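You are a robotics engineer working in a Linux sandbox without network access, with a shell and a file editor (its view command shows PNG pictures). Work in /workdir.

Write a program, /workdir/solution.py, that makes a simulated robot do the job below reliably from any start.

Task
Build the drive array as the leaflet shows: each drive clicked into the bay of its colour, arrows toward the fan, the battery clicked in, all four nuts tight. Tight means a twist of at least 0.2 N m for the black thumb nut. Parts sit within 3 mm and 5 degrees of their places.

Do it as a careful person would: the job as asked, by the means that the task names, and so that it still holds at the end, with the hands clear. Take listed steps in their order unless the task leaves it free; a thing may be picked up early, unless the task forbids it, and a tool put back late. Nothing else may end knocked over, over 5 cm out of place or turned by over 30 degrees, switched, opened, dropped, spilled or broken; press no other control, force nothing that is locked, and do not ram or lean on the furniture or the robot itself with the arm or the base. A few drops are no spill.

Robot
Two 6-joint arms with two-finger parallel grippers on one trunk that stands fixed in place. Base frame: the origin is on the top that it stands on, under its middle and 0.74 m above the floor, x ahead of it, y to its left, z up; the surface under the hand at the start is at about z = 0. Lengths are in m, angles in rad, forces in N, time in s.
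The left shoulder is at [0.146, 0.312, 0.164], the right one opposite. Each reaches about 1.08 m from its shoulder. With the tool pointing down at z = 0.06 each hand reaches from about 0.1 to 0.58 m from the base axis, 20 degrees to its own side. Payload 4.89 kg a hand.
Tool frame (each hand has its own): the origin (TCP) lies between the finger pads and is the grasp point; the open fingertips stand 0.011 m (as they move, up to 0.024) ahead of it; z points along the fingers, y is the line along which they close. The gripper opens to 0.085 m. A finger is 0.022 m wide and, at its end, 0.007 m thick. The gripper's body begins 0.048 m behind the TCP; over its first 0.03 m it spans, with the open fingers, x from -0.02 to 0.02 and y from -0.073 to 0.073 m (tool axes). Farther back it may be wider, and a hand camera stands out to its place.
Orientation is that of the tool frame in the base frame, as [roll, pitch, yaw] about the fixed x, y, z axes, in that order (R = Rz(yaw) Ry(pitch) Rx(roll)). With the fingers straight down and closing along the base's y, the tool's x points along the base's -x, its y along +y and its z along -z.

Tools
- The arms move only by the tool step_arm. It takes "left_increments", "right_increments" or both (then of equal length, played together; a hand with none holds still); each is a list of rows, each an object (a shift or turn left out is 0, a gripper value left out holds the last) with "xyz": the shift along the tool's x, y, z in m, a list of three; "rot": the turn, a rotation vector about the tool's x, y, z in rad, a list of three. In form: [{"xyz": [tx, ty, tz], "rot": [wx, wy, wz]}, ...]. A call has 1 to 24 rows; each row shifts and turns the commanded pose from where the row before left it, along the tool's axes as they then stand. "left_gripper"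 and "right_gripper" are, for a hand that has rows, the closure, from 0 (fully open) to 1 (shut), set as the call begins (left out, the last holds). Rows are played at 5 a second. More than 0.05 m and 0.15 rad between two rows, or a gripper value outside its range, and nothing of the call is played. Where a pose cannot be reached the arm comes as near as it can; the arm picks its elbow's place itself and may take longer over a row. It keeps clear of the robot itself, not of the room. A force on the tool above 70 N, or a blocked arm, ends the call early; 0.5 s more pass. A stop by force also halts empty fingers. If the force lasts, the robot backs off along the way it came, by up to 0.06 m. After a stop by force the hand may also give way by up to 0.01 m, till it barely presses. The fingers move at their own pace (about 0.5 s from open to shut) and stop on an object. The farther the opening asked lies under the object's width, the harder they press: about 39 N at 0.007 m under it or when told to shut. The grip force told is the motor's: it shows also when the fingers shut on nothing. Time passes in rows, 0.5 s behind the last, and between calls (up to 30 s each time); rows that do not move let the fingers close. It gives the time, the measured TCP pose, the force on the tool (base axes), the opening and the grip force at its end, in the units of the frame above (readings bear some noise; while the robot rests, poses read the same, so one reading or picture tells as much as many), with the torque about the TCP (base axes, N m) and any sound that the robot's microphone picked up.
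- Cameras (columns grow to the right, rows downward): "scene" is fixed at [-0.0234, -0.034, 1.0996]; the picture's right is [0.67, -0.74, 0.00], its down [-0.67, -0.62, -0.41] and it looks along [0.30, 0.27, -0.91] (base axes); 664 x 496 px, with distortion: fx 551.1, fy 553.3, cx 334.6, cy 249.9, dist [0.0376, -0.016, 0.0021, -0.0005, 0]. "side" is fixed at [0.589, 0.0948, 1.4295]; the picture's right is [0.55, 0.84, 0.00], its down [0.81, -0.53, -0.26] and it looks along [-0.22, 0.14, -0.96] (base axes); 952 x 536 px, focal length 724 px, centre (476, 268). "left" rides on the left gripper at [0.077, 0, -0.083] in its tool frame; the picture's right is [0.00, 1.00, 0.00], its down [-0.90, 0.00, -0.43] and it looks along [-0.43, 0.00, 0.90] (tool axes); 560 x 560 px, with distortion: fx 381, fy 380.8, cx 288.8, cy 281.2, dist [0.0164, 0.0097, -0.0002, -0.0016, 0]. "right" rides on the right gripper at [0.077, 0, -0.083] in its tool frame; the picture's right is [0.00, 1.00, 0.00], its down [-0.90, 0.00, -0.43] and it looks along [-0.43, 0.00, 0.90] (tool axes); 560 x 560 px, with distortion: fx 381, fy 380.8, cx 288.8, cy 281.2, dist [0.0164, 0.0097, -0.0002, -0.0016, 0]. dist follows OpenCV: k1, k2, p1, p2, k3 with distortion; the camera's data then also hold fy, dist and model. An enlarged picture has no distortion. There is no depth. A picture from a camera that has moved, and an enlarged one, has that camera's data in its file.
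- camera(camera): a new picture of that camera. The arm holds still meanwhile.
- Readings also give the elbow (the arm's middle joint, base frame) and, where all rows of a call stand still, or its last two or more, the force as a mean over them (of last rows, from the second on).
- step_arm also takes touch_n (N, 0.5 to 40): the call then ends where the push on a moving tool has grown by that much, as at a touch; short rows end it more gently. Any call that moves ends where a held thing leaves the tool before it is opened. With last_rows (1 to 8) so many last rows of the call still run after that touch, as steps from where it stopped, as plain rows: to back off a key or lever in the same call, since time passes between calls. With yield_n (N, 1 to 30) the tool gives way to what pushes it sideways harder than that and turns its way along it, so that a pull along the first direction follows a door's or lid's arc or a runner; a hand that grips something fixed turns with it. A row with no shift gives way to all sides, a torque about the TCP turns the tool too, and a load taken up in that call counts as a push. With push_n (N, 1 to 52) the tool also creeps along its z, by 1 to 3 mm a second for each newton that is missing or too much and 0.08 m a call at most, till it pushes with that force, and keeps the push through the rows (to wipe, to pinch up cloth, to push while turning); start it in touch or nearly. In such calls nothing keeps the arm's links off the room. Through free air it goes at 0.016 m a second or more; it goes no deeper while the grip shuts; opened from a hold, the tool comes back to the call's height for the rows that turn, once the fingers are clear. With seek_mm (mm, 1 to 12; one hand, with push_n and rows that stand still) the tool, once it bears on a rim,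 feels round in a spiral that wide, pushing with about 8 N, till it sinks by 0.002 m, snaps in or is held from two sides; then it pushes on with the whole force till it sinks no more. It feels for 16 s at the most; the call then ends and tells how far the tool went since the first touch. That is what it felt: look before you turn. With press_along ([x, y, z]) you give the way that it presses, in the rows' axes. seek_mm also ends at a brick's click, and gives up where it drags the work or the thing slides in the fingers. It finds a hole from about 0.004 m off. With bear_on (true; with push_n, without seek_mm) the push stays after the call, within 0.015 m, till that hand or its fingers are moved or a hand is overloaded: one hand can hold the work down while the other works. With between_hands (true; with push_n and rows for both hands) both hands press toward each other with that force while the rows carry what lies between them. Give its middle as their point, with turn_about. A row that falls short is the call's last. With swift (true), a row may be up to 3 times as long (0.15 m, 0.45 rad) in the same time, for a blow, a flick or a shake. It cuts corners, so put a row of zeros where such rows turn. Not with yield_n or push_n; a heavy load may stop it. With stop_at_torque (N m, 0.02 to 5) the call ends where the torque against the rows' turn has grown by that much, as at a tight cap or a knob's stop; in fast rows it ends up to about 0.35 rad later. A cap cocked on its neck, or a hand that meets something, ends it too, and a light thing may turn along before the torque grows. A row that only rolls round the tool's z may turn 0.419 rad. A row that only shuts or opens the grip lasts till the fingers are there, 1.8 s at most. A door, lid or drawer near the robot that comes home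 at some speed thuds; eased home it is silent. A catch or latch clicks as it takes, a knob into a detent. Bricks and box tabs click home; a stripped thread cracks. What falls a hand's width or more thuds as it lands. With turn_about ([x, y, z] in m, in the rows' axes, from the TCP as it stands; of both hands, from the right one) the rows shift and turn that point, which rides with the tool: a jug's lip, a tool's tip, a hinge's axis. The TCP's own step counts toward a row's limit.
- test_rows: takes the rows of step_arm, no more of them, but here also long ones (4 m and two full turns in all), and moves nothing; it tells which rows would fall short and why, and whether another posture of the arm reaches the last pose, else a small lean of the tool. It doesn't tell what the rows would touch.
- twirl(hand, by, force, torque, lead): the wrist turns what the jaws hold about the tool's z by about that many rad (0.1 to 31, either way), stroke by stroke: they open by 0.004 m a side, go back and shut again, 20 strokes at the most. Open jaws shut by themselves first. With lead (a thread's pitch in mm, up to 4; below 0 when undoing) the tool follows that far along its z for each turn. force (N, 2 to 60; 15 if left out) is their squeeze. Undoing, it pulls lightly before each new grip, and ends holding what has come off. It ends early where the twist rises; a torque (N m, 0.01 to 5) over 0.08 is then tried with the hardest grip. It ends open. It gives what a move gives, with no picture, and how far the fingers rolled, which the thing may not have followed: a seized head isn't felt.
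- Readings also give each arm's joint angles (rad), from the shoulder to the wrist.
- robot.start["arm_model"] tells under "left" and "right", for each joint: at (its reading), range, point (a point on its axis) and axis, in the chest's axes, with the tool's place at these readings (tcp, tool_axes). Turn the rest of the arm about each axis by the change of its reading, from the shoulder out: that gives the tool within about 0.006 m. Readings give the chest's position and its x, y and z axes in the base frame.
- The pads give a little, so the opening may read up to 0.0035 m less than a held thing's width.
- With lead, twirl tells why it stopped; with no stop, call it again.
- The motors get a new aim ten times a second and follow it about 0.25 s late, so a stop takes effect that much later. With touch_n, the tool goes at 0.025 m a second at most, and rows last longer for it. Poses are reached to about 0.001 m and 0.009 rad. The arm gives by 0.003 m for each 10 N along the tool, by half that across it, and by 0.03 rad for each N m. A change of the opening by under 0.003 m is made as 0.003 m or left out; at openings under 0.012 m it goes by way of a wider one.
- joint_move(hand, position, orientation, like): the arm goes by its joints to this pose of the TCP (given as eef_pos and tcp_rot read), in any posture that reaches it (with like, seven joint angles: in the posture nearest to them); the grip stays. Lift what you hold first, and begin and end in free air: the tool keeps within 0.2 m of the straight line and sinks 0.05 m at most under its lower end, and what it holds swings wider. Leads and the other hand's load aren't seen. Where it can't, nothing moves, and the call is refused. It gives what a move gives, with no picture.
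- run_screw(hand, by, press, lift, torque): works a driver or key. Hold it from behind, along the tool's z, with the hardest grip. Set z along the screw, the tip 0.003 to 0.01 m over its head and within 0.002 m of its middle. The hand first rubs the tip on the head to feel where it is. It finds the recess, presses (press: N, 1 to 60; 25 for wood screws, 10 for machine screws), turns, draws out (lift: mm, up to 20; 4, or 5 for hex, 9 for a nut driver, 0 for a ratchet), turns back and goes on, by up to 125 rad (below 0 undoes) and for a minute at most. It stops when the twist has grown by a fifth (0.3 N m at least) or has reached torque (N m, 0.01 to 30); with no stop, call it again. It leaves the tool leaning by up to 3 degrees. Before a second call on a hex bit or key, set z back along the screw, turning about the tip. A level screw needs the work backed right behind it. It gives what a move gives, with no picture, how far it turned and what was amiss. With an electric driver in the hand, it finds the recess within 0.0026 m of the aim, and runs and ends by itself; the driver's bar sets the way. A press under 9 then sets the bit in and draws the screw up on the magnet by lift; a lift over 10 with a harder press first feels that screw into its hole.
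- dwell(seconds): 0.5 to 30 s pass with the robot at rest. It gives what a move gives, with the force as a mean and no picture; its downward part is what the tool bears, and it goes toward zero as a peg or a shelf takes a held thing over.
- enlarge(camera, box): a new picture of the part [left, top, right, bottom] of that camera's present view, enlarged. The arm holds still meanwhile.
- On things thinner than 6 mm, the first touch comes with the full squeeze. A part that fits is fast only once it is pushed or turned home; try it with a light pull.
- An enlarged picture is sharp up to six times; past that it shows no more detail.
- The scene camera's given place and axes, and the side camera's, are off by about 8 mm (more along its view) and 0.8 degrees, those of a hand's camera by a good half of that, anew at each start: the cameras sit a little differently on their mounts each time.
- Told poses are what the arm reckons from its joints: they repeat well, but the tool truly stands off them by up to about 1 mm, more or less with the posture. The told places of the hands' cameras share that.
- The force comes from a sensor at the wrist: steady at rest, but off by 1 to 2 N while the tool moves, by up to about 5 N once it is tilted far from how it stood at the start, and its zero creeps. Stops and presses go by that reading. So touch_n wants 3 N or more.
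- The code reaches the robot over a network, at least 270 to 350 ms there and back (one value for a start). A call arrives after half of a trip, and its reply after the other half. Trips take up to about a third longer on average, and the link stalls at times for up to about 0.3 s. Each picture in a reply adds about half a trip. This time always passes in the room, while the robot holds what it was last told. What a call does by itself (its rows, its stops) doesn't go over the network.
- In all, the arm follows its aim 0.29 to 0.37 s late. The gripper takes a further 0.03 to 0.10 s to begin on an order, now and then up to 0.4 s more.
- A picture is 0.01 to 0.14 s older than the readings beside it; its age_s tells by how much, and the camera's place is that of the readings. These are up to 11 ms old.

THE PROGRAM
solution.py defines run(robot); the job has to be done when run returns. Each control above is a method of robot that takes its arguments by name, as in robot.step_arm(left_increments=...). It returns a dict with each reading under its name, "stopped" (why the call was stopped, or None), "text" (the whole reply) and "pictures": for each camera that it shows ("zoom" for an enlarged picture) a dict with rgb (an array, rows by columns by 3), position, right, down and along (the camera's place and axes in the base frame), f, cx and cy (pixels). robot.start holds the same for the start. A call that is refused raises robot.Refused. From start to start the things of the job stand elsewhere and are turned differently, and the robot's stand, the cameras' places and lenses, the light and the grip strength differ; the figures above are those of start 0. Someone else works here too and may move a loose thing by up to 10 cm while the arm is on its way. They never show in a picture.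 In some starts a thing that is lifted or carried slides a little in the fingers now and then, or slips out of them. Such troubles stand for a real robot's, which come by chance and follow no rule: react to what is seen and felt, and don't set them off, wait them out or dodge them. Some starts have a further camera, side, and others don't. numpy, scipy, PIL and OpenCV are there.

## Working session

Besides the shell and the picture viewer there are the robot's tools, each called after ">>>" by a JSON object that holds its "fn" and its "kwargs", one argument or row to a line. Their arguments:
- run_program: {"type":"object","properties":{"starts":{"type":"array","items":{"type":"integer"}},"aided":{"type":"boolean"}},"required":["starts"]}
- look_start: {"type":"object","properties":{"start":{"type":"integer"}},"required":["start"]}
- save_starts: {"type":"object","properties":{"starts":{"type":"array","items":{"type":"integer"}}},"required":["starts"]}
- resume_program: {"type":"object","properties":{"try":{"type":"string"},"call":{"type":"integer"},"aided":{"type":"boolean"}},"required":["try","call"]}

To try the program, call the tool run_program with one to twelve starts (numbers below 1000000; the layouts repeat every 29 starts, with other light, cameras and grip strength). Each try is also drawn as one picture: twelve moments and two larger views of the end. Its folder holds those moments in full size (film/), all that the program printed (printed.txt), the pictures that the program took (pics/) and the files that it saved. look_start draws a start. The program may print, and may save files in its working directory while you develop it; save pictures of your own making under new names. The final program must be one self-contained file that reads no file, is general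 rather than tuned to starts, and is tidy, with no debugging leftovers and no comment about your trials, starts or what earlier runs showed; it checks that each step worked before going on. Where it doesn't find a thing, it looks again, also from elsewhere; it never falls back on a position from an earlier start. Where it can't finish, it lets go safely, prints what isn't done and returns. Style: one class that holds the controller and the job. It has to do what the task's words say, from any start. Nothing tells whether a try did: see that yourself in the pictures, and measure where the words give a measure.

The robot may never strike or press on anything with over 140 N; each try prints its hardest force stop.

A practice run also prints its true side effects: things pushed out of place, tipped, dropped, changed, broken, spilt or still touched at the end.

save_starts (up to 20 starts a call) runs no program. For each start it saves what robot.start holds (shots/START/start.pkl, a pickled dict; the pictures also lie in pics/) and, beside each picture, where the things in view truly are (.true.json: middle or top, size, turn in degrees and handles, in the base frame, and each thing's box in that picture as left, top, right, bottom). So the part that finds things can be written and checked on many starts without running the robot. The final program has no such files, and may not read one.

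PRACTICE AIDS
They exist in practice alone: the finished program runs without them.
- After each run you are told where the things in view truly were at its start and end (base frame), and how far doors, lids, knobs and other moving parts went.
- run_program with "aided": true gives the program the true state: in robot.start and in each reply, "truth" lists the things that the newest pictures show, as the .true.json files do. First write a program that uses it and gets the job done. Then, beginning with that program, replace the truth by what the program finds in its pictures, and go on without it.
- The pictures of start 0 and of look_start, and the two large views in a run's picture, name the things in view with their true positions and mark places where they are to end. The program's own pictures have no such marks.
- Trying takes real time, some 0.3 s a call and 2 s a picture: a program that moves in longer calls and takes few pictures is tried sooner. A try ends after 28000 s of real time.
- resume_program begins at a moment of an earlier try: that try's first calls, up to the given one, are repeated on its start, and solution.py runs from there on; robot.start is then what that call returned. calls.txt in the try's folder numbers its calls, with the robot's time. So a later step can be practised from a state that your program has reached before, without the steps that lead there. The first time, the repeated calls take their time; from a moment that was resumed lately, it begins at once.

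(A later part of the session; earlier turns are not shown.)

>>> {"fn": "run_program", "kwargs": {
  "starts": [181,183,184,185,186,187,188,190,191,195,196,197]
}}

```text
start 181: the program ran to its end; ended at 1637 s after 538 calls; force stops 0; side effects: none; picture: runs/025_start181/film.png
truly, at the start (base frame, m): black fan cassette middle [0.375, -0.105, 0.058], turned -90.0 degrees; white dust filter middle [0.375, -0.165, 0.062], turned -90.0 degrees; silver top plate middle [0.378, 0.09, 0.029], turned -90.0 degrees; silver sleeve middle [0.195, -0.1, 0.052], turned -90.0 degrees; silver sleeve middle [0.195, -0.155, 0.052], turned -90.0 degrees; silver sleeve middle [0.26, -0.1, 0.052], turned -90.0 degrees; silver sleeve middle [0.26, -0.155, 0.052], turned -90.0 degrees; red drive middle [0.24, 0.35, 0.061], turned -90.0 degrees; yellow drive middle [0.24, 0.27, 0.061], turned -90.0 degrees; green drive middle [0.24, 0.39, 0.061], turned -90.0 degrees; blue drive middle [0.24, 0.31, 0.061], turned -90.0 degrees; orange battery middle [0.392, 0.348, 0.045], turned 47.0 degrees; black thumb nut middle [0.366, -0.205, 0.017], turned -159.0 degrees; black thumb nut middle [0.09, -0.048, 0.008], turned 95.0 degrees; black thumb nut middle [0.161, -0.27, 0.01], turned 84.0 degrees; black thumb nut middle [0.143, -0.221, 0.01], turned 153.0 degrees
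truly, at the end (base frame, m): black fan cassette middle [0.227, 0.027, 0.068], turned -90.0 degrees; white dust filter middle [0.226, -0.009, 0.072], turned -90.0 degrees; silver top plate middle [0.226, 0.09, 0.151], turned -90.0 degrees; silver sleeve middle [0.176, -0.032, 0.088], turned -93.0 degrees; silver sleeve middle [0.276, 0.212, 0.088], turned -66.0 degrees; silver sleeve middle [0.276, -0.032, 0.088], turned -68.0 degrees; silver sleeve middle [0.176, 0.212, 0.088], turned -48.0 degrees; red drive middle [0.226, 0.165, 0.071], turned -91.0 degrees; yellow drive middle [0.226, 0.132, 0.071], turned -90.0 degrees; green drive middle [0.226, 0.099, 0.071], turned -89.0 degrees; blue drive middle [0.226, 0.066, 0.071], turned -90.0 degrees; orange battery middle [0.226, 0.201, 0.055], turned 90.0 degrees; black thumb nut middle [0.176, -0.031, 0.143], turned 167.0 degrees; black thumb nut middle [0.176, 0.213, 0.143], turned 75.0 degrees; black thumb nut middle [0.276, -0.032, 0.143], turned 38.0 degrees; black thumb nut middle [0.276, 0.212, 0.143], turned 159.0 degrees
The drive array is built.

start 183: the program ran to its end; ended at 1937 s after 826 calls; force stops 0; side effects: array nut on the floor; picture: runs/025_start183/film.png
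truly, at the start (base frame, m): black fan cassette middle [0.303, -0.1, 0.058], turned -7.0 degrees; white dust filter middle [0.375, -0.165, 0.062], turned -90.0 degrees; silver top plate middle [0.378, 0.09, 0.029], turned -90.0 degrees; silver sleeve middle [0.195, -0.1, 0.052], turned -90.0 degrees; silver sleeve middle [0.195, -0.155, 0.052], turned -90.0 degrees; silver sleeve middle [0.26, -0.1, 0.052], turned -90.0 degrees; silver sleeve middle [0.26, -0.155, 0.052], turned -90.0 degrees; red drive middle [0.24, 0.35, 0.061], turned -90.0 degrees; yellow drive middle [0.24, 0.27, 0.061], turned -90.0 degrees; green drive middle [0.24, 0.39, 0.061], turned -90.0 degrees; blue drive middle [0.24, 0.31, 0.061], turned -90.0 degrees; orange battery middle [0.396, 0.29, 0.045], turned 161.0 degrees; black thumb nut middle [0.098, -0.223, 0.008], turned -139.0 degrees; black thumb nut middle [0.274, -0.235, 0.017], turned 148.0 degrees; black thumb nut middle [0.374, -0.265, 0.013], turned -177.0 degrees; black thumb nut middle [0.197, -0.242, 0.017], turned 10.0 degrees
truly, at the end (base frame, m): black fan cassette middle [0.227, 0.026, 0.068], turned -90.0 degrees; white dust filter middle [0.227, -0.009, 0.072], turned -91.0 degrees; silver top plate middle [0.226, 0.09, 0.151], turned -90.0 degrees; silver sleeve middle [0.278, 0.211, 0.088], turned -69.0 degrees; silver sleeve middle [0.176, -0.032, 0.088], turned -67.0 degrees; silver sleeve middle [0.276, -0.033, 0.088], turned -69.0 degrees; red drive middle [0.228, 0.164, 0.071], turned -91.0 degrees; yellow drive middle [0.227, 0.131, 0.071], turned -90.0 degrees; green drive middle [0.227, 0.098, 0.071], turned -91.0 degrees; blue drive middle [0.227, 0.065, 0.071], turned -90.0 degrees; orange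 battery middle [0.228, 0.2, 0.055], turned 90.0 degrees; black thumb nut middle [0.176, -0.032, 0.143], turned -144.0 degrees; black thumb nut middle [0.276, -0.032, 0.143], turned 156.0 degrees; black thumb nut middle [0.278, 0.212, 0.143], turned -95.0 degrees; black knob middle [0.405, -0.423, 0.019], turned -90.0 degrees; brown key cap middle [0.405, -0.369, 0.016], turned -112.0 degrees
nut: it is not to be seen in its place
Stopped: no loose part is to be found for: nut. Not done: nut.

start 184: the program ran to its end; ended at 1659 s after 574 calls; force stops 0; side effects: none; picture: runs/025_start184/film.png
truly, at the start (base frame, m): black fan cassette middle [0.425, 0.045, 0.058], turned -90.0 degrees; white dust filter middle [0.425, -0.015, 0.062], turned -90.0 degrees; silver top plate middle [0.428, 0.24, 0.029], turned -90.0 degrees; silver sleeve middle [0.245, 0.05, 0.052], turned -90.0 degrees; silver sleeve middle [0.245, -0.005, 0.052], turned -90.0 degrees; silver sleeve middle [0.31, 0.05, 0.052], turned -90.0 degrees; silver sleeve middle [0.31, -0.005, 0.052], turned -90.0 degrees; red drive middle [0.29, 0.5, 0.061], turned -90.0 degrees; yellow drive middle [0.29, 0.42, 0.061], turned -90.0 degrees; green drive middle [0.29, 0.54, 0.061], turned -90.0 degrees; blue drive middle [0.29, 0.46, 0.061], turned -90.0 degrees; orange battery middle [0.493, 0.484, 0.045], turned 173.0 degrees; black thumb nut middle [0.294, -0.112, 0.01], turned 36.0 degrees; black thumb nut middle [0.097, -0.029, 0.008], turned 120.0 degrees; black thumb nut middle [0.227, -0.115, 0.008], turned -120.0 degrees; black thumb nut middle [0.097, 0.105, 0.008], turned 122.0 degrees
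truly, at the end (base frame, m): black fan cassette middle [0.275, 0.176, 0.068], turned -91.0 degrees; white dust filter middle [0.275, 0.141, 0.072], turned -91.0 degrees; silver top plate middle [0.276, 0.24, 0.151], turned -90.0 degrees; silver sleeve middle [0.325, 0.118, 0.088], turned -90.0 degrees; silver sleeve middle [0.328, 0.362, 0.088], turned -23.0 degrees; silver sleeve middle [0.225, 0.119, 0.088], turned -94.0 degrees; silver sleeve middle [0.227, 0.362, 0.088], turned -22.0 degrees; red drive middle [0.277, 0.314, 0.071], turned -90.0 degrees; yellow drive middle [0.277, 0.281, 0.071], turned -90.0 degrees; green drive middle [0.276, 0.248, 0.071], turned -91.0 degrees; blue drive middle [0.276, 0.215, 0.071], turned -91.0 degrees; orange battery middle [0.277, 0.35, 0.055], turned -91.0 degrees; black thumb nut middle [0.228, 0.363, 0.143], turned 52.0 degrees; black thumb nut middle [0.225, 0.119, 0.143], turned 121.0 degrees; black thumb nut middle [0.328, 0.362, 0.143], turned -96.0 degrees; black thumb nut middle [0.325, 0.118, 0.143], turned 128.0 degrees
plate: it slipped out of the fingers
The drive array is built.

start 185: the program ran to its end; ended at 1710 s after 578 calls; force stops 0; side effects: none; picture: runs/025_start185/film.png
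truly, at the start (base frame, m): black fan cassette middle [0.375, -0.105, 0.058], turned -90.0 degrees; white dust filter middle [0.375, -0.165, 0.062], turned -90.0 degrees; silver top plate middle [0.378, 0.09, 0.029], turned -90.0 degrees; silver sleeve middle [0.195, -0.1, 0.052], turned -90.0 degrees; silver sleeve middle [0.195, -0.155, 0.052], turned -90.0 degrees; silver sleeve middle [0.26, -0.1, 0.052], turned -90.0 degrees; silver sleeve middle [0.26, -0.155, 0.052], turned -90.0 degrees; red drive middle [0.24, 0.35, 0.061], turned -90.0 degrees; yellow drive middle [0.24, 0.27, 0.061], turned -90.0 degrees; green drive middle [0.24, 0.39, 0.061], turned -90.0 degrees; blue drive middle [0.24, 0.31, 0.061], turned -90.0 degrees; orange battery middle [0.414, 0.283, 0.045], turned 113.0 degrees; black thumb nut middle [0.08, -0.053, 0.008], turned 27.0 degrees; black thumb nut middle [0.018, -0.197, 0.008], turned -112.0 degrees; black thumb nut middle [0.071, -0.196, 0.008], turned -73.0 degrees; black thumb nut middle [0.366, -0.27, 0.012], turned 100.0 degrees
truly, at the end (base frame, m): black fan cassette middle [0.226, 0.026, 0.068], turned -90.0 degrees; white dust filter middle [0.226, -0.008, 0.072], turned -90.0 degrees; silver top plate middle [0.227, 0.09, 0.151], turned -90.0 degrees; silver sleeve middle [0.176, -0.032, 0.088], turned -85.0 degrees; silver sleeve middle [0.176, 0.212, 0.088], turned -42.0 degrees; silver sleeve middle [0.277, 0.212, 0.088], turned -67.0 degrees; silver sleeve middle [0.276, -0.032, 0.088], turned -66.0 degrees; red drive middle [0.226, 0.164, 0.071], turned -90.0 degrees; yellow drive middle [0.226, 0.131, 0.071], turned -90.0 degrees; green drive middle [0.226, 0.098, 0.071], turned -90.0 degrees; blue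 drive middle [0.226, 0.065, 0.071], turned -90.0 degrees; orange battery middle [0.226, 0.2, 0.055], turned 90.0 degrees; black thumb nut middle [0.176, 0.212, 0.143], turned -12.0 degrees; black thumb nut middle [0.176, -0.032, 0.143], turned -115.0 degrees; black thumb nut middle [0.276, 0.212, 0.143], turned -56.0 degrees; black thumb nut middle [0.276, -0.032, 0.143], turned 80.0 degrees
The drive array is built.

start 186: the program ran to its end; ended at 1677 s after 551 calls; force stops 0; side effects: none; picture: runs/025_start186/film.png
truly, at the start (base frame, m): black fan cassette middle [0.375, -0.105, 0.058], turned -90.0 degrees; white dust filter middle [0.375, -0.165, 0.062], turned -90.0 degrees; silver top plate middle [0.378, 0.09, 0.029], turned -90.0 degrees; silver sleeve middle [0.195, -0.1, 0.052], turned -90.0 degrees; silver sleeve middle [0.195, -0.155, 0.052], turned -90.0 degrees; silver sleeve middle [0.26, -0.1, 0.052], turned -90.0 degrees; silver sleeve middle [0.26, -0.155, 0.052], turned -90.0 degrees; red drive middle [0.24, 0.35, 0.061], turned -90.0 degrees; yellow drive middle [0.24, 0.27, 0.061], turned -90.0 degrees; green drive middle [0.24, 0.39, 0.061], turned -90.0 degrees; blue drive middle [0.24, 0.31, 0.061], turned -90.0 degrees; orange battery middle [0.417, 0.293, 0.045], turned 162.0 degrees; black thumb nut middle [0.076, -0.111, 0.008], turned 2.0 degrees; black thumb nut middle [0.324, -0.27, 0.01], turned 73.0 degrees; black thumb nut middle [0.053, -0.213, 0.008], turned 18.0 degrees; black thumb nut middle [0.381, -0.246, 0.017], turned 93.0 degrees
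truly, at the end (base frame, m): black fan cassette middle [0.226, 0.026, 0.068], turned -90.0 degrees; white dust filter middle [0.226, -0.008, 0.072], turned -90.0 degrees; silver top plate middle [0.227, 0.091, 0.151], turned -90.0 degrees; silver sleeve middle [0.176, -0.032, 0.088], turned -98.0 degrees; silver sleeve middle [0.278, 0.211, 0.088], turned -67.0 degrees; silver sleeve middle [0.276, -0.032, 0.088], turned -69.0 degrees; silver sleeve middle [0.177, 0.212, 0.088], turned -49.0 degrees; red drive middle [0.227, 0.164, 0.071], turned -90.0 degrees; yellow drive middle [0.227, 0.131, 0.071], turned -90.0 degrees; green drive middle [0.227, 0.098, 0.071], turned -90.0 degrees; blue drive middle [0.226, 0.065, 0.071], turned -90.0 degrees; orange battery middle [0.227, 0.2, 0.055], turned 90.0 degrees; black thumb nut middle [0.277, 0.212, 0.143], turned -33.0 degrees; black thumb nut middle [0.177, 0.213, 0.143], turned 83.0 degrees; black thumb nut middle [0.176, -0.031, 0.143], turned 29.0 degrees; black thumb nut middle [0.276, -0.032, 0.143], turned 87.0 degrees
battery: it slipped out of the fingers
The drive array is built.

start 187: the program ran to its end; ended at 1659 s after 548 calls; force stops 0; side effects: none; picture: runs/025_start187/film.png
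truly, at the start (base frame, m): black fan cassette middle [0.375, -0.105, 0.058], turned -90.0 degrees; white dust filter middle [0.375, -0.165, 0.062], turned -90.0 degrees; silver top plate middle [0.378, 0.09, 0.029], turned -90.0 degrees; silver sleeve middle [0.195, -0.1, 0.052], turned -90.0 degrees; silver sleeve middle [0.195, -0.155, 0.052], turned -90.0 degrees; silver sleeve middle [0.26, -0.1, 0.052], turned -90.0 degrees; silver sleeve middle [0.26, -0.155, 0.052], turned -90.0 degrees; red drive middle [0.24, 0.35, 0.061], turned -90.0 degrees; yellow drive middle [0.24, 0.27, 0.061], turned -90.0 degrees; green drive middle [0.24, 0.39, 0.061], turned -90.0 degrees; blue drive middle [0.24, 0.31, 0.061], turned -90.0 degrees; orange battery middle [0.324, 0.367, 0.045], turned 175.0 degrees; black thumb nut middle [0.145, -0.214, 0.01], turned 114.0 degrees; black thumb nut middle [0.037, -0.205, 0.008], turned -90.0 degrees; black thumb nut middle [0.286, -0.249, 0.017], turned 38.0 degrees; black thumb nut middle [0.353, -0.268, 0.01], turned 87.0 degrees
truly, at the end (base frame, m): black fan cassette middle [0.227, 0.027, 0.068], turned -90.0 degrees; white dust filter middle [0.226, -0.008, 0.072], turned -90.0 degrees; silver top plate middle [0.227, 0.092, 0.151], turned -90.0 degrees; silver sleeve middle [0.176, -0.03, 0.088], turned -89.0 degrees; silver sleeve middle [0.177, 0.213, 0.088], turned -42.0 degrees; silver sleeve middle [0.276, -0.031, 0.088], turned -68.0 degrees; silver sleeve middle [0.278, 0.213, 0.088], turned -68.0 degrees; red drive middle [0.227, 0.165, 0.071], turned -91.0 degrees; yellow drive middle [0.227, 0.132, 0.071], turned -90.0 degrees; green drive middle [0.227, 0.099, 0.071], turned -90.0 degrees; blue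 drive middle [0.226, 0.066, 0.071], turned -90.0 degrees; orange battery middle [0.227, 0.201, 0.055], turned 90.0 degrees; black thumb nut middle [0.276, -0.031, 0.143], turned 127.0 degrees; black thumb nut middle [0.176, -0.03, 0.143], turned -99.0 degrees; black thumb nut middle [0.277, 0.213, 0.143], turned -80.0 degrees; black thumb nut middle [0.177, 0.214, 0.143], turned -13.0 degrees
The drive array is built.

start 188: the program ran to its end; ended at 1616 s after 538 calls; force stops 0; side effects: none; picture: runs/025_start188/film.png
truly, at the start (base frame, m): black fan cassette middle [0.425, -0.005, 0.058], turned -90.0 degrees; white dust filter middle [0.425, -0.065, 0.062], turned -90.0 degrees; silver top plate middle [0.428, 0.19, 0.029], turned -90.0 degrees; silver sleeve middle [0.245, 0.0, 0.052], turned -90.0 degrees; silver sleeve middle [0.245, -0.055, 0.052], turned -90.0 degrees; silver sleeve middle [0.31, 0.0, 0.052], turned -90.0 degrees; silver sleeve middle [0.31, -0.055, 0.052], turned -90.0 degrees; red drive middle [0.29, 0.45, 0.061], turned -90.0 degrees; yellow drive middle [0.29, 0.37, 0.061], turned -90.0 degrees; green drive middle [0.29, 0.49, 0.061], turned -90.0 degrees; blue drive middle [0.29, 0.41, 0.061], turned -90.0 degrees; orange battery middle [0.468, 0.376, 0.045], turned -102.0 degrees; black thumb nut middle [0.119, -0.064, 0.008], turned -35.0 degrees; black thumb nut middle [0.159, -0.13, 0.008], turned -52.0 degrees; black thumb nut middle [0.182, -0.007, 0.008], turned 120.0 degrees; black thumb nut middle [0.448, -0.16, 0.012], turned 96.0 degrees
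truly, at the end (base frame, m): black fan cassette middle [0.276, 0.126, 0.068], turned -90.0 degrees; white dust filter middle [0.275, 0.091, 0.072], turned -90.0 degrees; silver top plate middle [0.276, 0.189, 0.151], turned -90.0 degrees; silver sleeve middle [0.225, 0.068, 0.088], turned -88.0 degrees; silver sleeve middle [0.325, 0.068, 0.088], turned -68.0 degrees; silver sleeve middle [0.227, 0.313, 0.088], turned -20.0 degrees; silver sleeve middle [0.327, 0.312, 0.088], turned -47.0 degrees; red drive middle [0.276, 0.264, 0.071], turned -90.0 degrees; yellow drive middle [0.276, 0.231, 0.071], turned -91.0 degrees; green drive middle [0.276, 0.198, 0.071], turned -90.0 degrees; blue drive middle [0.276, 0.165, 0.071], turned -91.0 degrees; orange battery middle [0.277, 0.3, 0.055], turned -91.0 degrees; black thumb nut middle [0.325, 0.068, 0.143], turned -38.0 degrees; black thumb nut middle [0.225, 0.068, 0.143], turned -57.0 degrees; black thumb nut middle [0.326, 0.312, 0.143], turned 156.0 degrees; black thumb nut middle [0.226, 0.312, 0.143], turned 102.0 degrees
The drive array is built.

start 190: the program ran to its end; ended at 1621 s after 549 calls; force stops 0; side effects: none; picture: runs/025_start190/film.png
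truly, at the start (base frame, m): black fan cassette middle [0.375, -0.105, 0.058], turned -90.0 degrees; white dust filter middle [0.375, -0.165, 0.062], turned -90.0 degrees; silver top plate middle [0.378, 0.09, 0.029], turned -90.0 degrees; silver sleeve middle [0.195, -0.1, 0.052], turned -90.0 degrees; silver sleeve middle [0.195, -0.155, 0.052], turned -90.0 degrees; silver sleeve middle [0.26, -0.1, 0.052], turned -90.0 degrees; silver sleeve middle [0.26, -0.155, 0.052], turned -90.0 degrees; red drive middle [0.24, 0.35, 0.061], turned -90.0 degrees; yellow drive middle [0.24, 0.27, 0.061], turned -90.0 degrees; green drive middle [0.24, 0.39, 0.061], turned -90.0 degrees; blue drive middle [0.24, 0.31, 0.061], turned -90.0 degrees; orange battery middle [0.359, 0.339, 0.045], turned 95.0 degrees; black thumb nut middle [0.035, -0.181, 0.008], turned 142.0 degrees; black thumb nut middle [0.171, -0.208, 0.017], turned 175.0 degrees; black thumb nut middle [0.117, -0.171, 0.008], turned 2.0 degrees; black thumb nut middle [0.134, -0.048, 0.008], turned 84.0 degrees
truly, at the end (base frame, m): black fan cassette middle [0.226, 0.026, 0.068], turned -90.0 degrees; white dust filter middle [0.226, -0.008, 0.072], turned -90.0 degrees; silver top plate middle [0.226, 0.091, 0.151], turned -90.0 degrees; silver sleeve middle [0.177, -0.031, 0.088], turned -89.0 degrees; silver sleeve middle [0.176, 0.213, 0.088], turned -66.0 degrees; silver sleeve middle [0.276, -0.031, 0.088], turned -67.0 degrees; silver sleeve middle [0.276, 0.213, 0.088], turned -68.0 degrees; red drive middle [0.226, 0.165, 0.071], turned -90.0 degrees; yellow drive middle [0.226, 0.132, 0.071], turned -90.0 degrees; green drive middle [0.226, 0.099, 0.071], turned -90.0 degrees; blue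 drive middle [0.226, 0.066, 0.071], turned -90.0 degrees; orange battery middle [0.226, 0.201, 0.055], turned 90.0 degrees; black thumb nut middle [0.176, 0.213, 0.143], turned 66.0 degrees; black thumb nut middle [0.276, 0.213, 0.143], turned -167.0 degrees; black thumb nut middle [0.276, -0.031, 0.143], turned -5.0 degrees; black thumb nut middle [0.176, -0.031, 0.143], turned 90.0 degrees
The drive array is built.

start 191: the program ran to its end; ended at 1599 s after 551 calls; force stops 0; side effects: none; picture: runs/025_start191/film.png
truly, at the start (base frame, m): black fan cassette middle [0.425, -0.055, 0.058], turned -90.0 degrees; white dust filter middle [0.425, -0.115, 0.062], turned -90.0 degrees; silver top plate middle [0.428, 0.14, 0.029], turned -90.0 degrees; silver sleeve middle [0.245, -0.05, 0.052], turned -90.0 degrees; silver sleeve middle [0.245, -0.105, 0.052], turned -90.0 degrees; silver sleeve middle [0.31, -0.05, 0.052], turned -90.0 degrees; silver sleeve middle [0.31, -0.105, 0.052], turned -90.0 degrees; red drive middle [0.29, 0.4, 0.061], turned -90.0 degrees; yellow drive middle [0.29, 0.32, 0.061], turned -90.0 degrees; green drive middle [0.29, 0.44, 0.061], turned -90.0 degrees; blue drive middle [0.29, 0.36, 0.061], turned -90.0 degrees; orange battery middle [0.411, 0.429, 0.045], turned 131.0 degrees; black thumb nut middle [0.212, -0.143, 0.017], turned -70.0 degrees; black thumb nut middle [0.159, -0.099, 0.008], turned 7.0 degrees; black thumb nut middle [0.392, -0.219, 0.01], turned -82.0 degrees; black thumb nut middle [0.269, -0.157, 0.017], turned -95.0 degrees
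truly, at the end (base frame, m): black fan cassette middle [0.276, 0.076, 0.068], turned -90.0 degrees; white dust filter middle [0.275, 0.041, 0.072], turned -90.0 degrees; silver top plate middle [0.275, 0.141, 0.151], turned -90.0 degrees; silver sleeve middle [0.225, 0.019, 0.088], turned -83.0 degrees; silver sleeve middle [0.326, 0.262, 0.088], turned -44.0 degrees; silver sleeve middle [0.226, 0.263, 0.088], turned -58.0 degrees; silver sleeve middle [0.325, 0.018, 0.088], turned -76.0 degrees; red drive middle [0.276, 0.214, 0.071], turned -90.0 degrees; yellow drive middle [0.276, 0.181, 0.071], turned -90.0 degrees; green drive middle [0.276, 0.148, 0.071], turned -90.0 degrees; blue drive middle [0.276, 0.115, 0.071], turned -90.0 degrees; orange battery middle [0.276, 0.25, 0.055], turned 90.0 degrees; black thumb nut middle [0.326, 0.262, 0.143], turned 147.0 degrees; black thumb nut middle [0.325, 0.018, 0.143], turned -155.0 degrees; black thumb nut middle [0.226, 0.262, 0.143], turned -59.0 degrees; black thumb nut middle [0.225, 0.018, 0.143], turned -116.0 degrees
nut: the fingers did not get hold of it
The drive array is built.

start 195: the program ran to its end; ended at 1645 s after 546 calls; force stops 0; side effects: none; picture: runs/025_start195/film.png
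truly, at the start (base frame, m): black fan cassette middle [0.085, 0.059, 0.049], turned -6.0 degrees; white dust filter middle [0.425, -0.015, 0.062], turned -90.0 degrees; silver top plate middle [0.428, 0.24, 0.029], turned -90.0 degrees; silver sleeve middle [0.245, 0.05, 0.052], turned -90.0 degrees; silver sleeve middle [0.245, -0.005, 0.052], turned -90.0 degrees; silver sleeve middle [0.31, 0.05, 0.052], turned -90.0 degrees; silver sleeve middle [0.31, -0.005, 0.052], turned -90.0 degrees; red drive middle [0.29, 0.5, 0.061], turned -90.0 degrees; yellow drive middle [0.29, 0.42, 0.061], turned -90.0 degrees; green drive middle [0.29, 0.54, 0.061], turned -90.0 degrees; blue drive middle [0.29, 0.46, 0.061], turned -90.0 degrees; orange battery middle [0.449, 0.476, 0.045], turned -51.0 degrees; black thumb nut middle [0.145, 0.056, 0.008], turned -72.0 degrees; black thumb nut middle [0.312, -0.095, 0.017], turned 101.0 degrees; black thumb nut middle [0.246, -0.078, 0.017], turned -18.0 degrees; black thumb nut middle [0.079, -0.116, 0.008], turned -167.0 degrees
truly, at the end (base frame, m): black fan cassette middle [0.275, 0.177, 0.068], turned 90.0 degrees; white dust filter middle [0.275, 0.142, 0.072], turned -90.0 degrees; silver top plate middle [0.276, 0.241, 0.151], turned -90.0 degrees; silver sleeve middle [0.326, 0.118, 0.088], turned -87.0 degrees; silver sleeve middle [0.326, 0.363, 0.088], turned -22.0 degrees; silver sleeve middle [0.226, 0.362, 0.088], turned -23.0 degrees; silver sleeve middle [0.225, 0.119, 0.088], turned -68.0 degrees; red drive middle [0.276, 0.314, 0.071], turned -91.0 degrees; yellow drive middle [0.276, 0.281, 0.071], turned -90.0 degrees; green drive middle [0.276, 0.248, 0.071], turned -91.0 degrees; blue drive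 middle [0.276, 0.215, 0.071], turned -90.0 degrees; orange battery middle [0.277, 0.35, 0.055], turned 90.0 degrees; black thumb nut middle [0.325, 0.118, 0.143], turned -100.0 degrees; black thumb nut middle [0.326, 0.362, 0.143], turned 128.0 degrees; black thumb nut middle [0.225, 0.119, 0.143], turned -173.0 degrees; black thumb nut middle [0.226, 0.363, 0.143], turned 171.0 degrees
The drive array is built.

start 196: the program ran to its end; ended at 1709 s after 554 calls; force stops 0; side effects: none; picture: runs/025_start196/film.png
truly, at the start (base frame, m): black fan cassette middle [0.341, -0.13, 0.058], turned 148.0 degrees; white dust filter middle [0.425, -0.065, 0.062], turned -90.0 degrees; silver top plate middle [0.428, 0.19, 0.029], turned -90.0 degrees; silver sleeve middle [0.245, 0.0, 0.052], turned -90.0 degrees; silver sleeve middle [0.245, -0.055, 0.052], turned -90.0 degrees; silver sleeve middle [0.31, 0.0, 0.052], turned -90.0 degrees; silver sleeve middle [0.31, -0.055, 0.052], turned -90.0 degrees; red drive middle [0.29, 0.45, 0.061], turned -90.0 degrees; yellow drive middle [0.29, 0.37, 0.061], turned -90.0 degrees; green drive middle [0.29, 0.49, 0.061], turned -90.0 degrees; blue drive middle [0.29, 0.41, 0.061], turned -90.0 degrees; orange battery middle [0.428, 0.483, 0.045], turned -126.0 degrees; black thumb nut middle [0.23, -0.17, 0.013], turned 54.0 degrees; black thumb nut middle [0.155, 0.028, 0.008], turned 171.0 degrees; black thumb nut middle [0.137, -0.08, 0.008], turned 1.0 degrees; black thumb nut middle [0.464, -0.126, 0.017], turned -114.0 degrees
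truly, at the end (base frame, m): black fan cassette middle [0.275, 0.127, 0.068], turned 90.0 degrees; white dust filter middle [0.275, 0.092, 0.072], turned -90.0 degrees; silver top plate middle [0.275, 0.19, 0.151], turned -90.0 degrees; silver sleeve middle [0.326, 0.069, 0.088], turned -90.0 degrees; silver sleeve middle [0.226, 0.068, 0.088], turned -88.0 degrees; silver sleeve middle [0.225, 0.313, 0.088], turned -24.0 degrees; silver sleeve middle [0.325, 0.312, 0.088], turned -22.0 degrees; red drive middle [0.275, 0.264, 0.071], turned -90.0 degrees; yellow drive middle [0.275, 0.231, 0.071], turned -90.0 degrees; green drive middle [0.275, 0.198, 0.071], turned -90.0 degrees; blue drive middle [0.275, 0.165, 0.071], turned -90.0 degrees; orange battery middle [0.275, 0.3, 0.055], turned -90.0 degrees; black thumb nut middle [0.225, 0.312, 0.143], turned -74.0 degrees; black thumb nut middle [0.326, 0.068, 0.143], turned -177.0 degrees; black thumb nut middle [0.325, 0.312, 0.143], turned 38.0 degrees; black thumb nut middle [0.226, 0.068, 0.143], turned -141.0 degrees
The drive array is built.

start 197: the program ran to its end; ended at 2113 s after 706 calls; force stops 0; side effects: none; picture: runs/025_start197/film.png
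truly, at the start (base frame, m): black fan cassette middle [0.375, -0.105, 0.058], turned -90.0 degrees; white dust filter middle [0.375, -0.165, 0.062], turned -90.0 degrees; silver top plate middle [0.378, 0.09, 0.029], turned -90.0 degrees; silver sleeve middle [0.195, -0.1, 0.052], turned -90.0 degrees; silver sleeve middle [0.195, -0.155, 0.052], turned -90.0 degrees; silver sleeve middle [0.26, -0.1, 0.052], turned -90.0 degrees; silver sleeve middle [0.26, -0.155, 0.052], turned -90.0 degrees; red drive middle [0.24, 0.35, 0.061], turned -90.0 degrees; yellow drive middle [0.24, 0.27, 0.061], turned -90.0 degrees; green drive middle [0.24, 0.39, 0.061], turned -90.0 degrees; blue drive middle [0.24, 0.31, 0.061], turned -90.0 degrees; orange battery middle [0.418, 0.28, 0.045], turned 91.0 degrees; black thumb nut middle [0.114, -0.286, 0.008], turned -40.0 degrees; black thumb nut middle [0.121, -0.159, 0.008], turned 71.0 degrees; black thumb nut middle [0.124, -0.053, 0.008], turned -77.0 degrees; black thumb nut middle [0.278, -0.263, 0.008], turned 156.0 degrees
truly, at the end (base frame, m): black fan cassette middle [0.227, 0.028, 0.068], turned -90.0 degrees; white dust filter middle [0.228, -0.007, 0.072], turned -90.0 degrees; silver top plate middle [0.227, 0.092, 0.151], turned -90.0 degrees; silver sleeve middle [0.277, 0.213, 0.088], turned -66.0 degrees; silver sleeve middle [0.177, 0.214, 0.088], turned -47.0 degrees; silver sleeve middle [0.277, -0.031, 0.088], turned -69.0 degrees; silver sleeve middle [0.177, -0.031, 0.088], turned -66.0 degrees; red drive middle [0.226, 0.165, 0.071], turned -90.0 degrees; yellow drive middle [0.227, 0.132, 0.071], turned -90.0 degrees; green drive middle [0.227, 0.099, 0.071], turned -90.0 degrees; blue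 drive middle [0.227, 0.066, 0.071], turned -90.0 degrees; orange battery middle [0.226, 0.201, 0.055], turned 90.0 degrees; black thumb nut middle [0.276, 0.214, 0.143], turned -15.0 degrees; black thumb nut middle [0.277, -0.03, 0.143], turned -112.0 degrees; black thumb nut middle [0.177, -0.031, 0.143], turned -98.0 degrees; black thumb nut middle [0.176, 0.213, 0.143], turned 175.0 degrees
nut: the fingers met something on their way down
nut: the fingers met something on their way down
nut: the fingers met something on their way down
nut: the fingers met something on their way down
nut: the fingers met something on their way down
The drive array is built.
```

```bash
cd /workdir; n=$(grep -n "PRINT nut" runs/025_start183/log.txt | head -1 | cut -d: -f1); sed -n "$((n-48)),$((n+40))p" runs/025_start183/log.txt | cut -c1-260
```

```text
398 step R 798s [277.2 -32.2 166.4] [-0.7 0.4 74.1] F [0.5 0.4 0.2] g40.8  
399 twir R 859s [277.6 -31.8 164.1] [-0.4 0.3 73.6] F [0.2 0.2 0.3] g40.8 by=25 lead=1.0 torque=0.3 fingers rolled: 15.708 | strokes: 6
400 step R 860s [278.5 -32.2 184.1] [-0.4 0.3 73.6] F [0.2 0.1 0.1] g40.8 c=0.53 
401 pic tighten nut/offset nut [187, 241, 371, 425]
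  fit offset nut nut 0.87 [277.3 -32.3 143.9] y-137.8 t0.1 from first start [0.1 0.4 1.9]
OFFSET [-0.3 -0.2 1.9] y-2.8 t0.1
402 step R 863s [275.8 -32.2 164.0] [-0.6 -0.6 73.6] F [0.5 0.2 0.5] g40.8  
403 step R 864s [278.4 -32.3 164.2] [0.3 0.2 73.6] F [0.1 0.3 0.1] g40.8  
404 step R 866s [277.3 -32.4 164.1] [0.3 0.2 73.6] F [0.3 0.4 0.2] g40.8  
405 twir R 900s [278.1 -32.1 164.0] [-0.3 -0.6 -113.7] F [0.3 0.4 0.5] g40.8 by=25 lead=1.0 torque=0.3 fingers rolled: 4.189 | strokes: 4 | stopped: the twist at the wrist rose to the torque asked for
406 step R 901s [278.0 -32.0 184.2] [-0.3 -0.6 -113.7] F [0.3 0.1 0.3] g40.8 c=0.53 
407 pic tighten nut/offset nut [178, 219, 396, 437]
  fit offset nut nut 0.85 [277.2 -32.5 142.5] y-129.1 t0.1 from first start [-0.1 0.2 0.5]
OFFSET [-0.1 -0.2 0.5] y5.9 t0.1
408 step R 903s [278.2 -31.9 224.0] [-0.3 -0.6 -113.7] F [0.1 -0.3 0.6] g40.8  
===== inspect nut [195.9 -243.3 17.0] y0.0 t0.0
410 step R 908s [185.1 -236.7 128.8] [-0.1 3.1 -36.3] F [0.3 -0.1 0.1] g85.2 c=0.0 
411 pic  [181, 132, 376, 327]
413 step R 912s [196.7 -231.6 128.8] [-0.2 3.0 -99.1] F [0.3 0.1 0.1] g85.2 c=0.0 
414 pic  [192, 150, 358, 316]
416 step R 918s [204.4 -249.9 129.1] [-0.0 3.0 140.3] F [0.9 0.2 0.0] g85.2 c=0.0 
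417 pic  [184, 135, 379, 330]
  fit nut 1.02 3 views
INSPECT True [196.2 -242.5 16.5] y25.2 t0.2
===== install nut [196.2 -242.5 16.5] y25.2 t0.2
419 step R 927s [21.8 -250.2 695.7] [-0.2 -0.1 -128.7] F [-0.3 -0.5 0.8] g85.2  
WAY left cost 0.67 gap 38 grip [0.0 -0.0 19.0] y180.0 t0.0 take [196.2 -242.5 35.5] y-64.8 t0.2 put [177.3 -32.7 161.0] y-45.0 t0.0
423 step L 934s [197.1 -241.7 82.9] [0.3 -0.2 115.3] F [-0.3 -1.2 -1.1] g38.0 c=0.55 
424 pic take nut [214, 236, 355, 376]
  fit take nut nut 0.86 [196.0 -240.7 16.4] y115.2 t0.2 from first start [-0.1 1.7 -0.1]
425 step L 936s [196.1 -240.7 71.2] [0.3 -0.2 115.3] F [-0.2 -1.3 -0.7] g38.0  
426 step L 938s [196.3 -241.1 35.8] [0.3 -0.2 115.3] F [-0.1 -1.4 -0.7] g38.0 touch_n=5 
427 step L 940s [196.3 -241.1 35.9] [0.3 -0.2 115.3] F [-0.2 -1.4 -0.6] g26.0 c=1.0 
428 step L 943s [196.0 -240.9 70.6] [0.3 -0.2 115.3] F [-0.3 -1.3 -0.7] g26.0 touch_n=15 
430 step L 946s [178.3 -32.5 210.6] [0.0 -0.2 135.1] F [-0.5 -0.6 -0.8] g26.0  
431 pic enter nut/measure [184, 264, 388, 468]
  fit measure nut 0.85 [178.1 -32.3 190.6] y135.2 t0.1 from first start [1.0 -0.3 -3.2]
INHAND [-0.5 0.5 20.2] y0.0 t179.9 moved [-0.5 0.5 1.2]
  fit target nut post 0.79 [176.7 -30.9 146.0] y0.0 t0.0 from first start [1.0 3.4 -0.0]
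GOAL [176.7 -30.9 142.0] y135.0 t0.0
432 step L 948s [175.5 -30.3 180.9] [0.4 0.0 135.1] F [-0.4 -1.3 -0.9] g26.0  
433 step L 950s [176.5 -31.5 180.0] [-0.6 -0.3 135.1] F [-0.7 -1.1 -0.7] g26.0  
434 step L 951s [176.3 -30.9 179.6] [0.5 -0.2 135.1] F [-0.5 -1.2 -1.0] g26.0  
435 step L 953s [176.1 -30.8 172.1] [0.5 -0.2 135.1] F [-0.4 -1.7 -0.1] g25.2 touch_n=4 stopped in row 7 (left hand): TOUCH
436 twir L 974s [176.1 -30.3 169.9] [0.3 0.1 155.2] F [-0.7 -1.0 -0.7] g0.0 by=25 lead=1.0 torque=0.3 heard: thud, thud, thud | fingers rolled: 2.793 | strokes: 2 | stopped: the grip shut on nothing
437 step L 975s [175.9 -30.4 190.1] [0.3 0.1 155.2] F [-0.7 -0.7 -0.6] g40.0 c=0.53 
438 pic tighten nut/offset nut [181, 230, 406, 454]
  fit offset nut nut 0.27 [175.8 -31.5 140.8] y144.8 t0.0 from first start [-1.0 -0.6 -1.2]
PRINT nut: it is not to be seen in its place
===== recover nut [176.6 -30.9 151.9] y135.1 t0.6
439 step L 978s [175.7 -30.3 230.1] [0.3 0.1 155.2] F [-0.5 -1.0 -0.5] g40.0  
===== inspect nut [176.6 -30.9 151.9] y135.1 t0.6
441 step L 981s [188.5 -27.8 261.9] [0.0 3.1 -163.9] F [-0.5 -1.3 -0.7] g85.2 c=0.0 
442 pic inspect nut [186, 136, 384, 334]
444 step L 986s [178.9 -42.8 261.7] [0.0 3.0 104.6] F [-0.5 -1.0 -0.7] g85.2 c=0.0 
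445 pic inspect nut [187, 137, 386, 336]
447 step L 991s [164.2 -33.0 261.8] [-0.1 3.1 12.9] F [-0.3 -1.5 -0.8] g85.2 c=0.0 
448 pic inspect nut [186, 135, 386, 335]
  fit nut 0.50 3 views
INSPECT False [176.6 -30.9 151.9] y135.1 t0.6
450 step L 996s [231.1 -18.0 297.6] [-0.1 3.1 12.9] F [-0.3 -0.8 -0.7] g85.2 c=0.0 
451 pic look_again nut [0, 0, 560, 560]
453 step L 1000s [162.5 23.9 298.2] [0.1 3.0 104.7] F [-0.5 -1.2 -0.9] g85.2 c=0.0 
454 pic look_again nut [0, 0, 560, 560]
456 step L 1006s [123.4 -46.5 297.6] [-0.1 2.8 -164.1] F [-0.5 -1.0 -0.9] g85.2 c=0.0 
457 pic look_again nut [0, 0, 560, 560]
SIGHT nut 0.30 [16.6 13.1 12.5] y0.0 t0.0
===== inspect nut [98.4 -223.8 8.0] y0.0 t0.0
459 step L 1009s [111.2 -223.1 117.7] [-0.1 2.8 -174.7] F [-0.6 -1.8 -1.1] g85.2 c=0.0 
460 pic  [212, 155, 377, 320]
462 step L 1014s [98.7 -235.5 117.5] [-0.2 3.1 93.6] F [-0.4 -1.0 -0.8] g85.2 c=0.0 
463 pic  [211, 157, 373, 320]
465 step L 1019s [85.8 -223.4 117.6] [0.2 2.9 2.1] F [-0.5 -1.2 -0.8] g85.2 c=0.0 
466 pic  [212, 158, 372, 318]
  fit nut 0.98 3 views
INSPECT True [97.8 -222.9 6.1] y-4.5 t0.2
===== install nut [97.8 -222.9 6.1] y-4.5 t0.2
WAY left cost 0.58 gap 38 grip [0.0 -0.0 21.5] y180.0 t0.0 take [97.9 -222.8 27.6] y-64.5 t0.2 put [176.7 -30.9 163.5] y-45.0 t0.0
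470 step L 1028s [98.4 -223.1 77.8] [0.2 -0.1 115.4] F [-0.3 -1.2 -0.6] g38.0 c=0.55 
471 pic take nut [218, 230, 355, 367]
  fit take nut nut 0.82 [97.9 -222.5 6.8] y115.6 t0.2 from first start [0.1 0.4 0.7]
472 step L 1030s [98.5 -221.7 63.9] [0.4 0.3 115.4] F [-0.3 -1.4 -0.8] g38.0  
473 step L 1032s [98.3 -222.8 62.7] [0.4 0.4 115.4] F [-0.4 -1.3 -0.6] g38.0  
474 step L 1033s [98.3 -222.9 63.8] [0.4 -0.9 115.4] F [-0.2 -1.1 -0.7] g38.0  
475 step L 1036s [97.5 -222.8 28.9] [0.4 -0.9 115.4] F [-0.7 -1.4 -0.7] g38.0 touch_n=5 
476 step L 1038s [97.5 -222.8 28.9] [0.4 -0.9 115.4] F [-0.5 -1.4 -0.7] g26.0 c=1.0 
477 step L 1040s [97.7 -222.8 64.3] [0.4 -0.9 115.4] F [-0.5 -1.5 -1.4] g26.0 touch_n=15 
479 step L 1043s [176.5 -31.5 215.6] [0.0 0.2 134.9] F [-0.1 -0.3 -1.1] g26.0  
480 pic enter nut/measure [184, 259, 388, 463]
```

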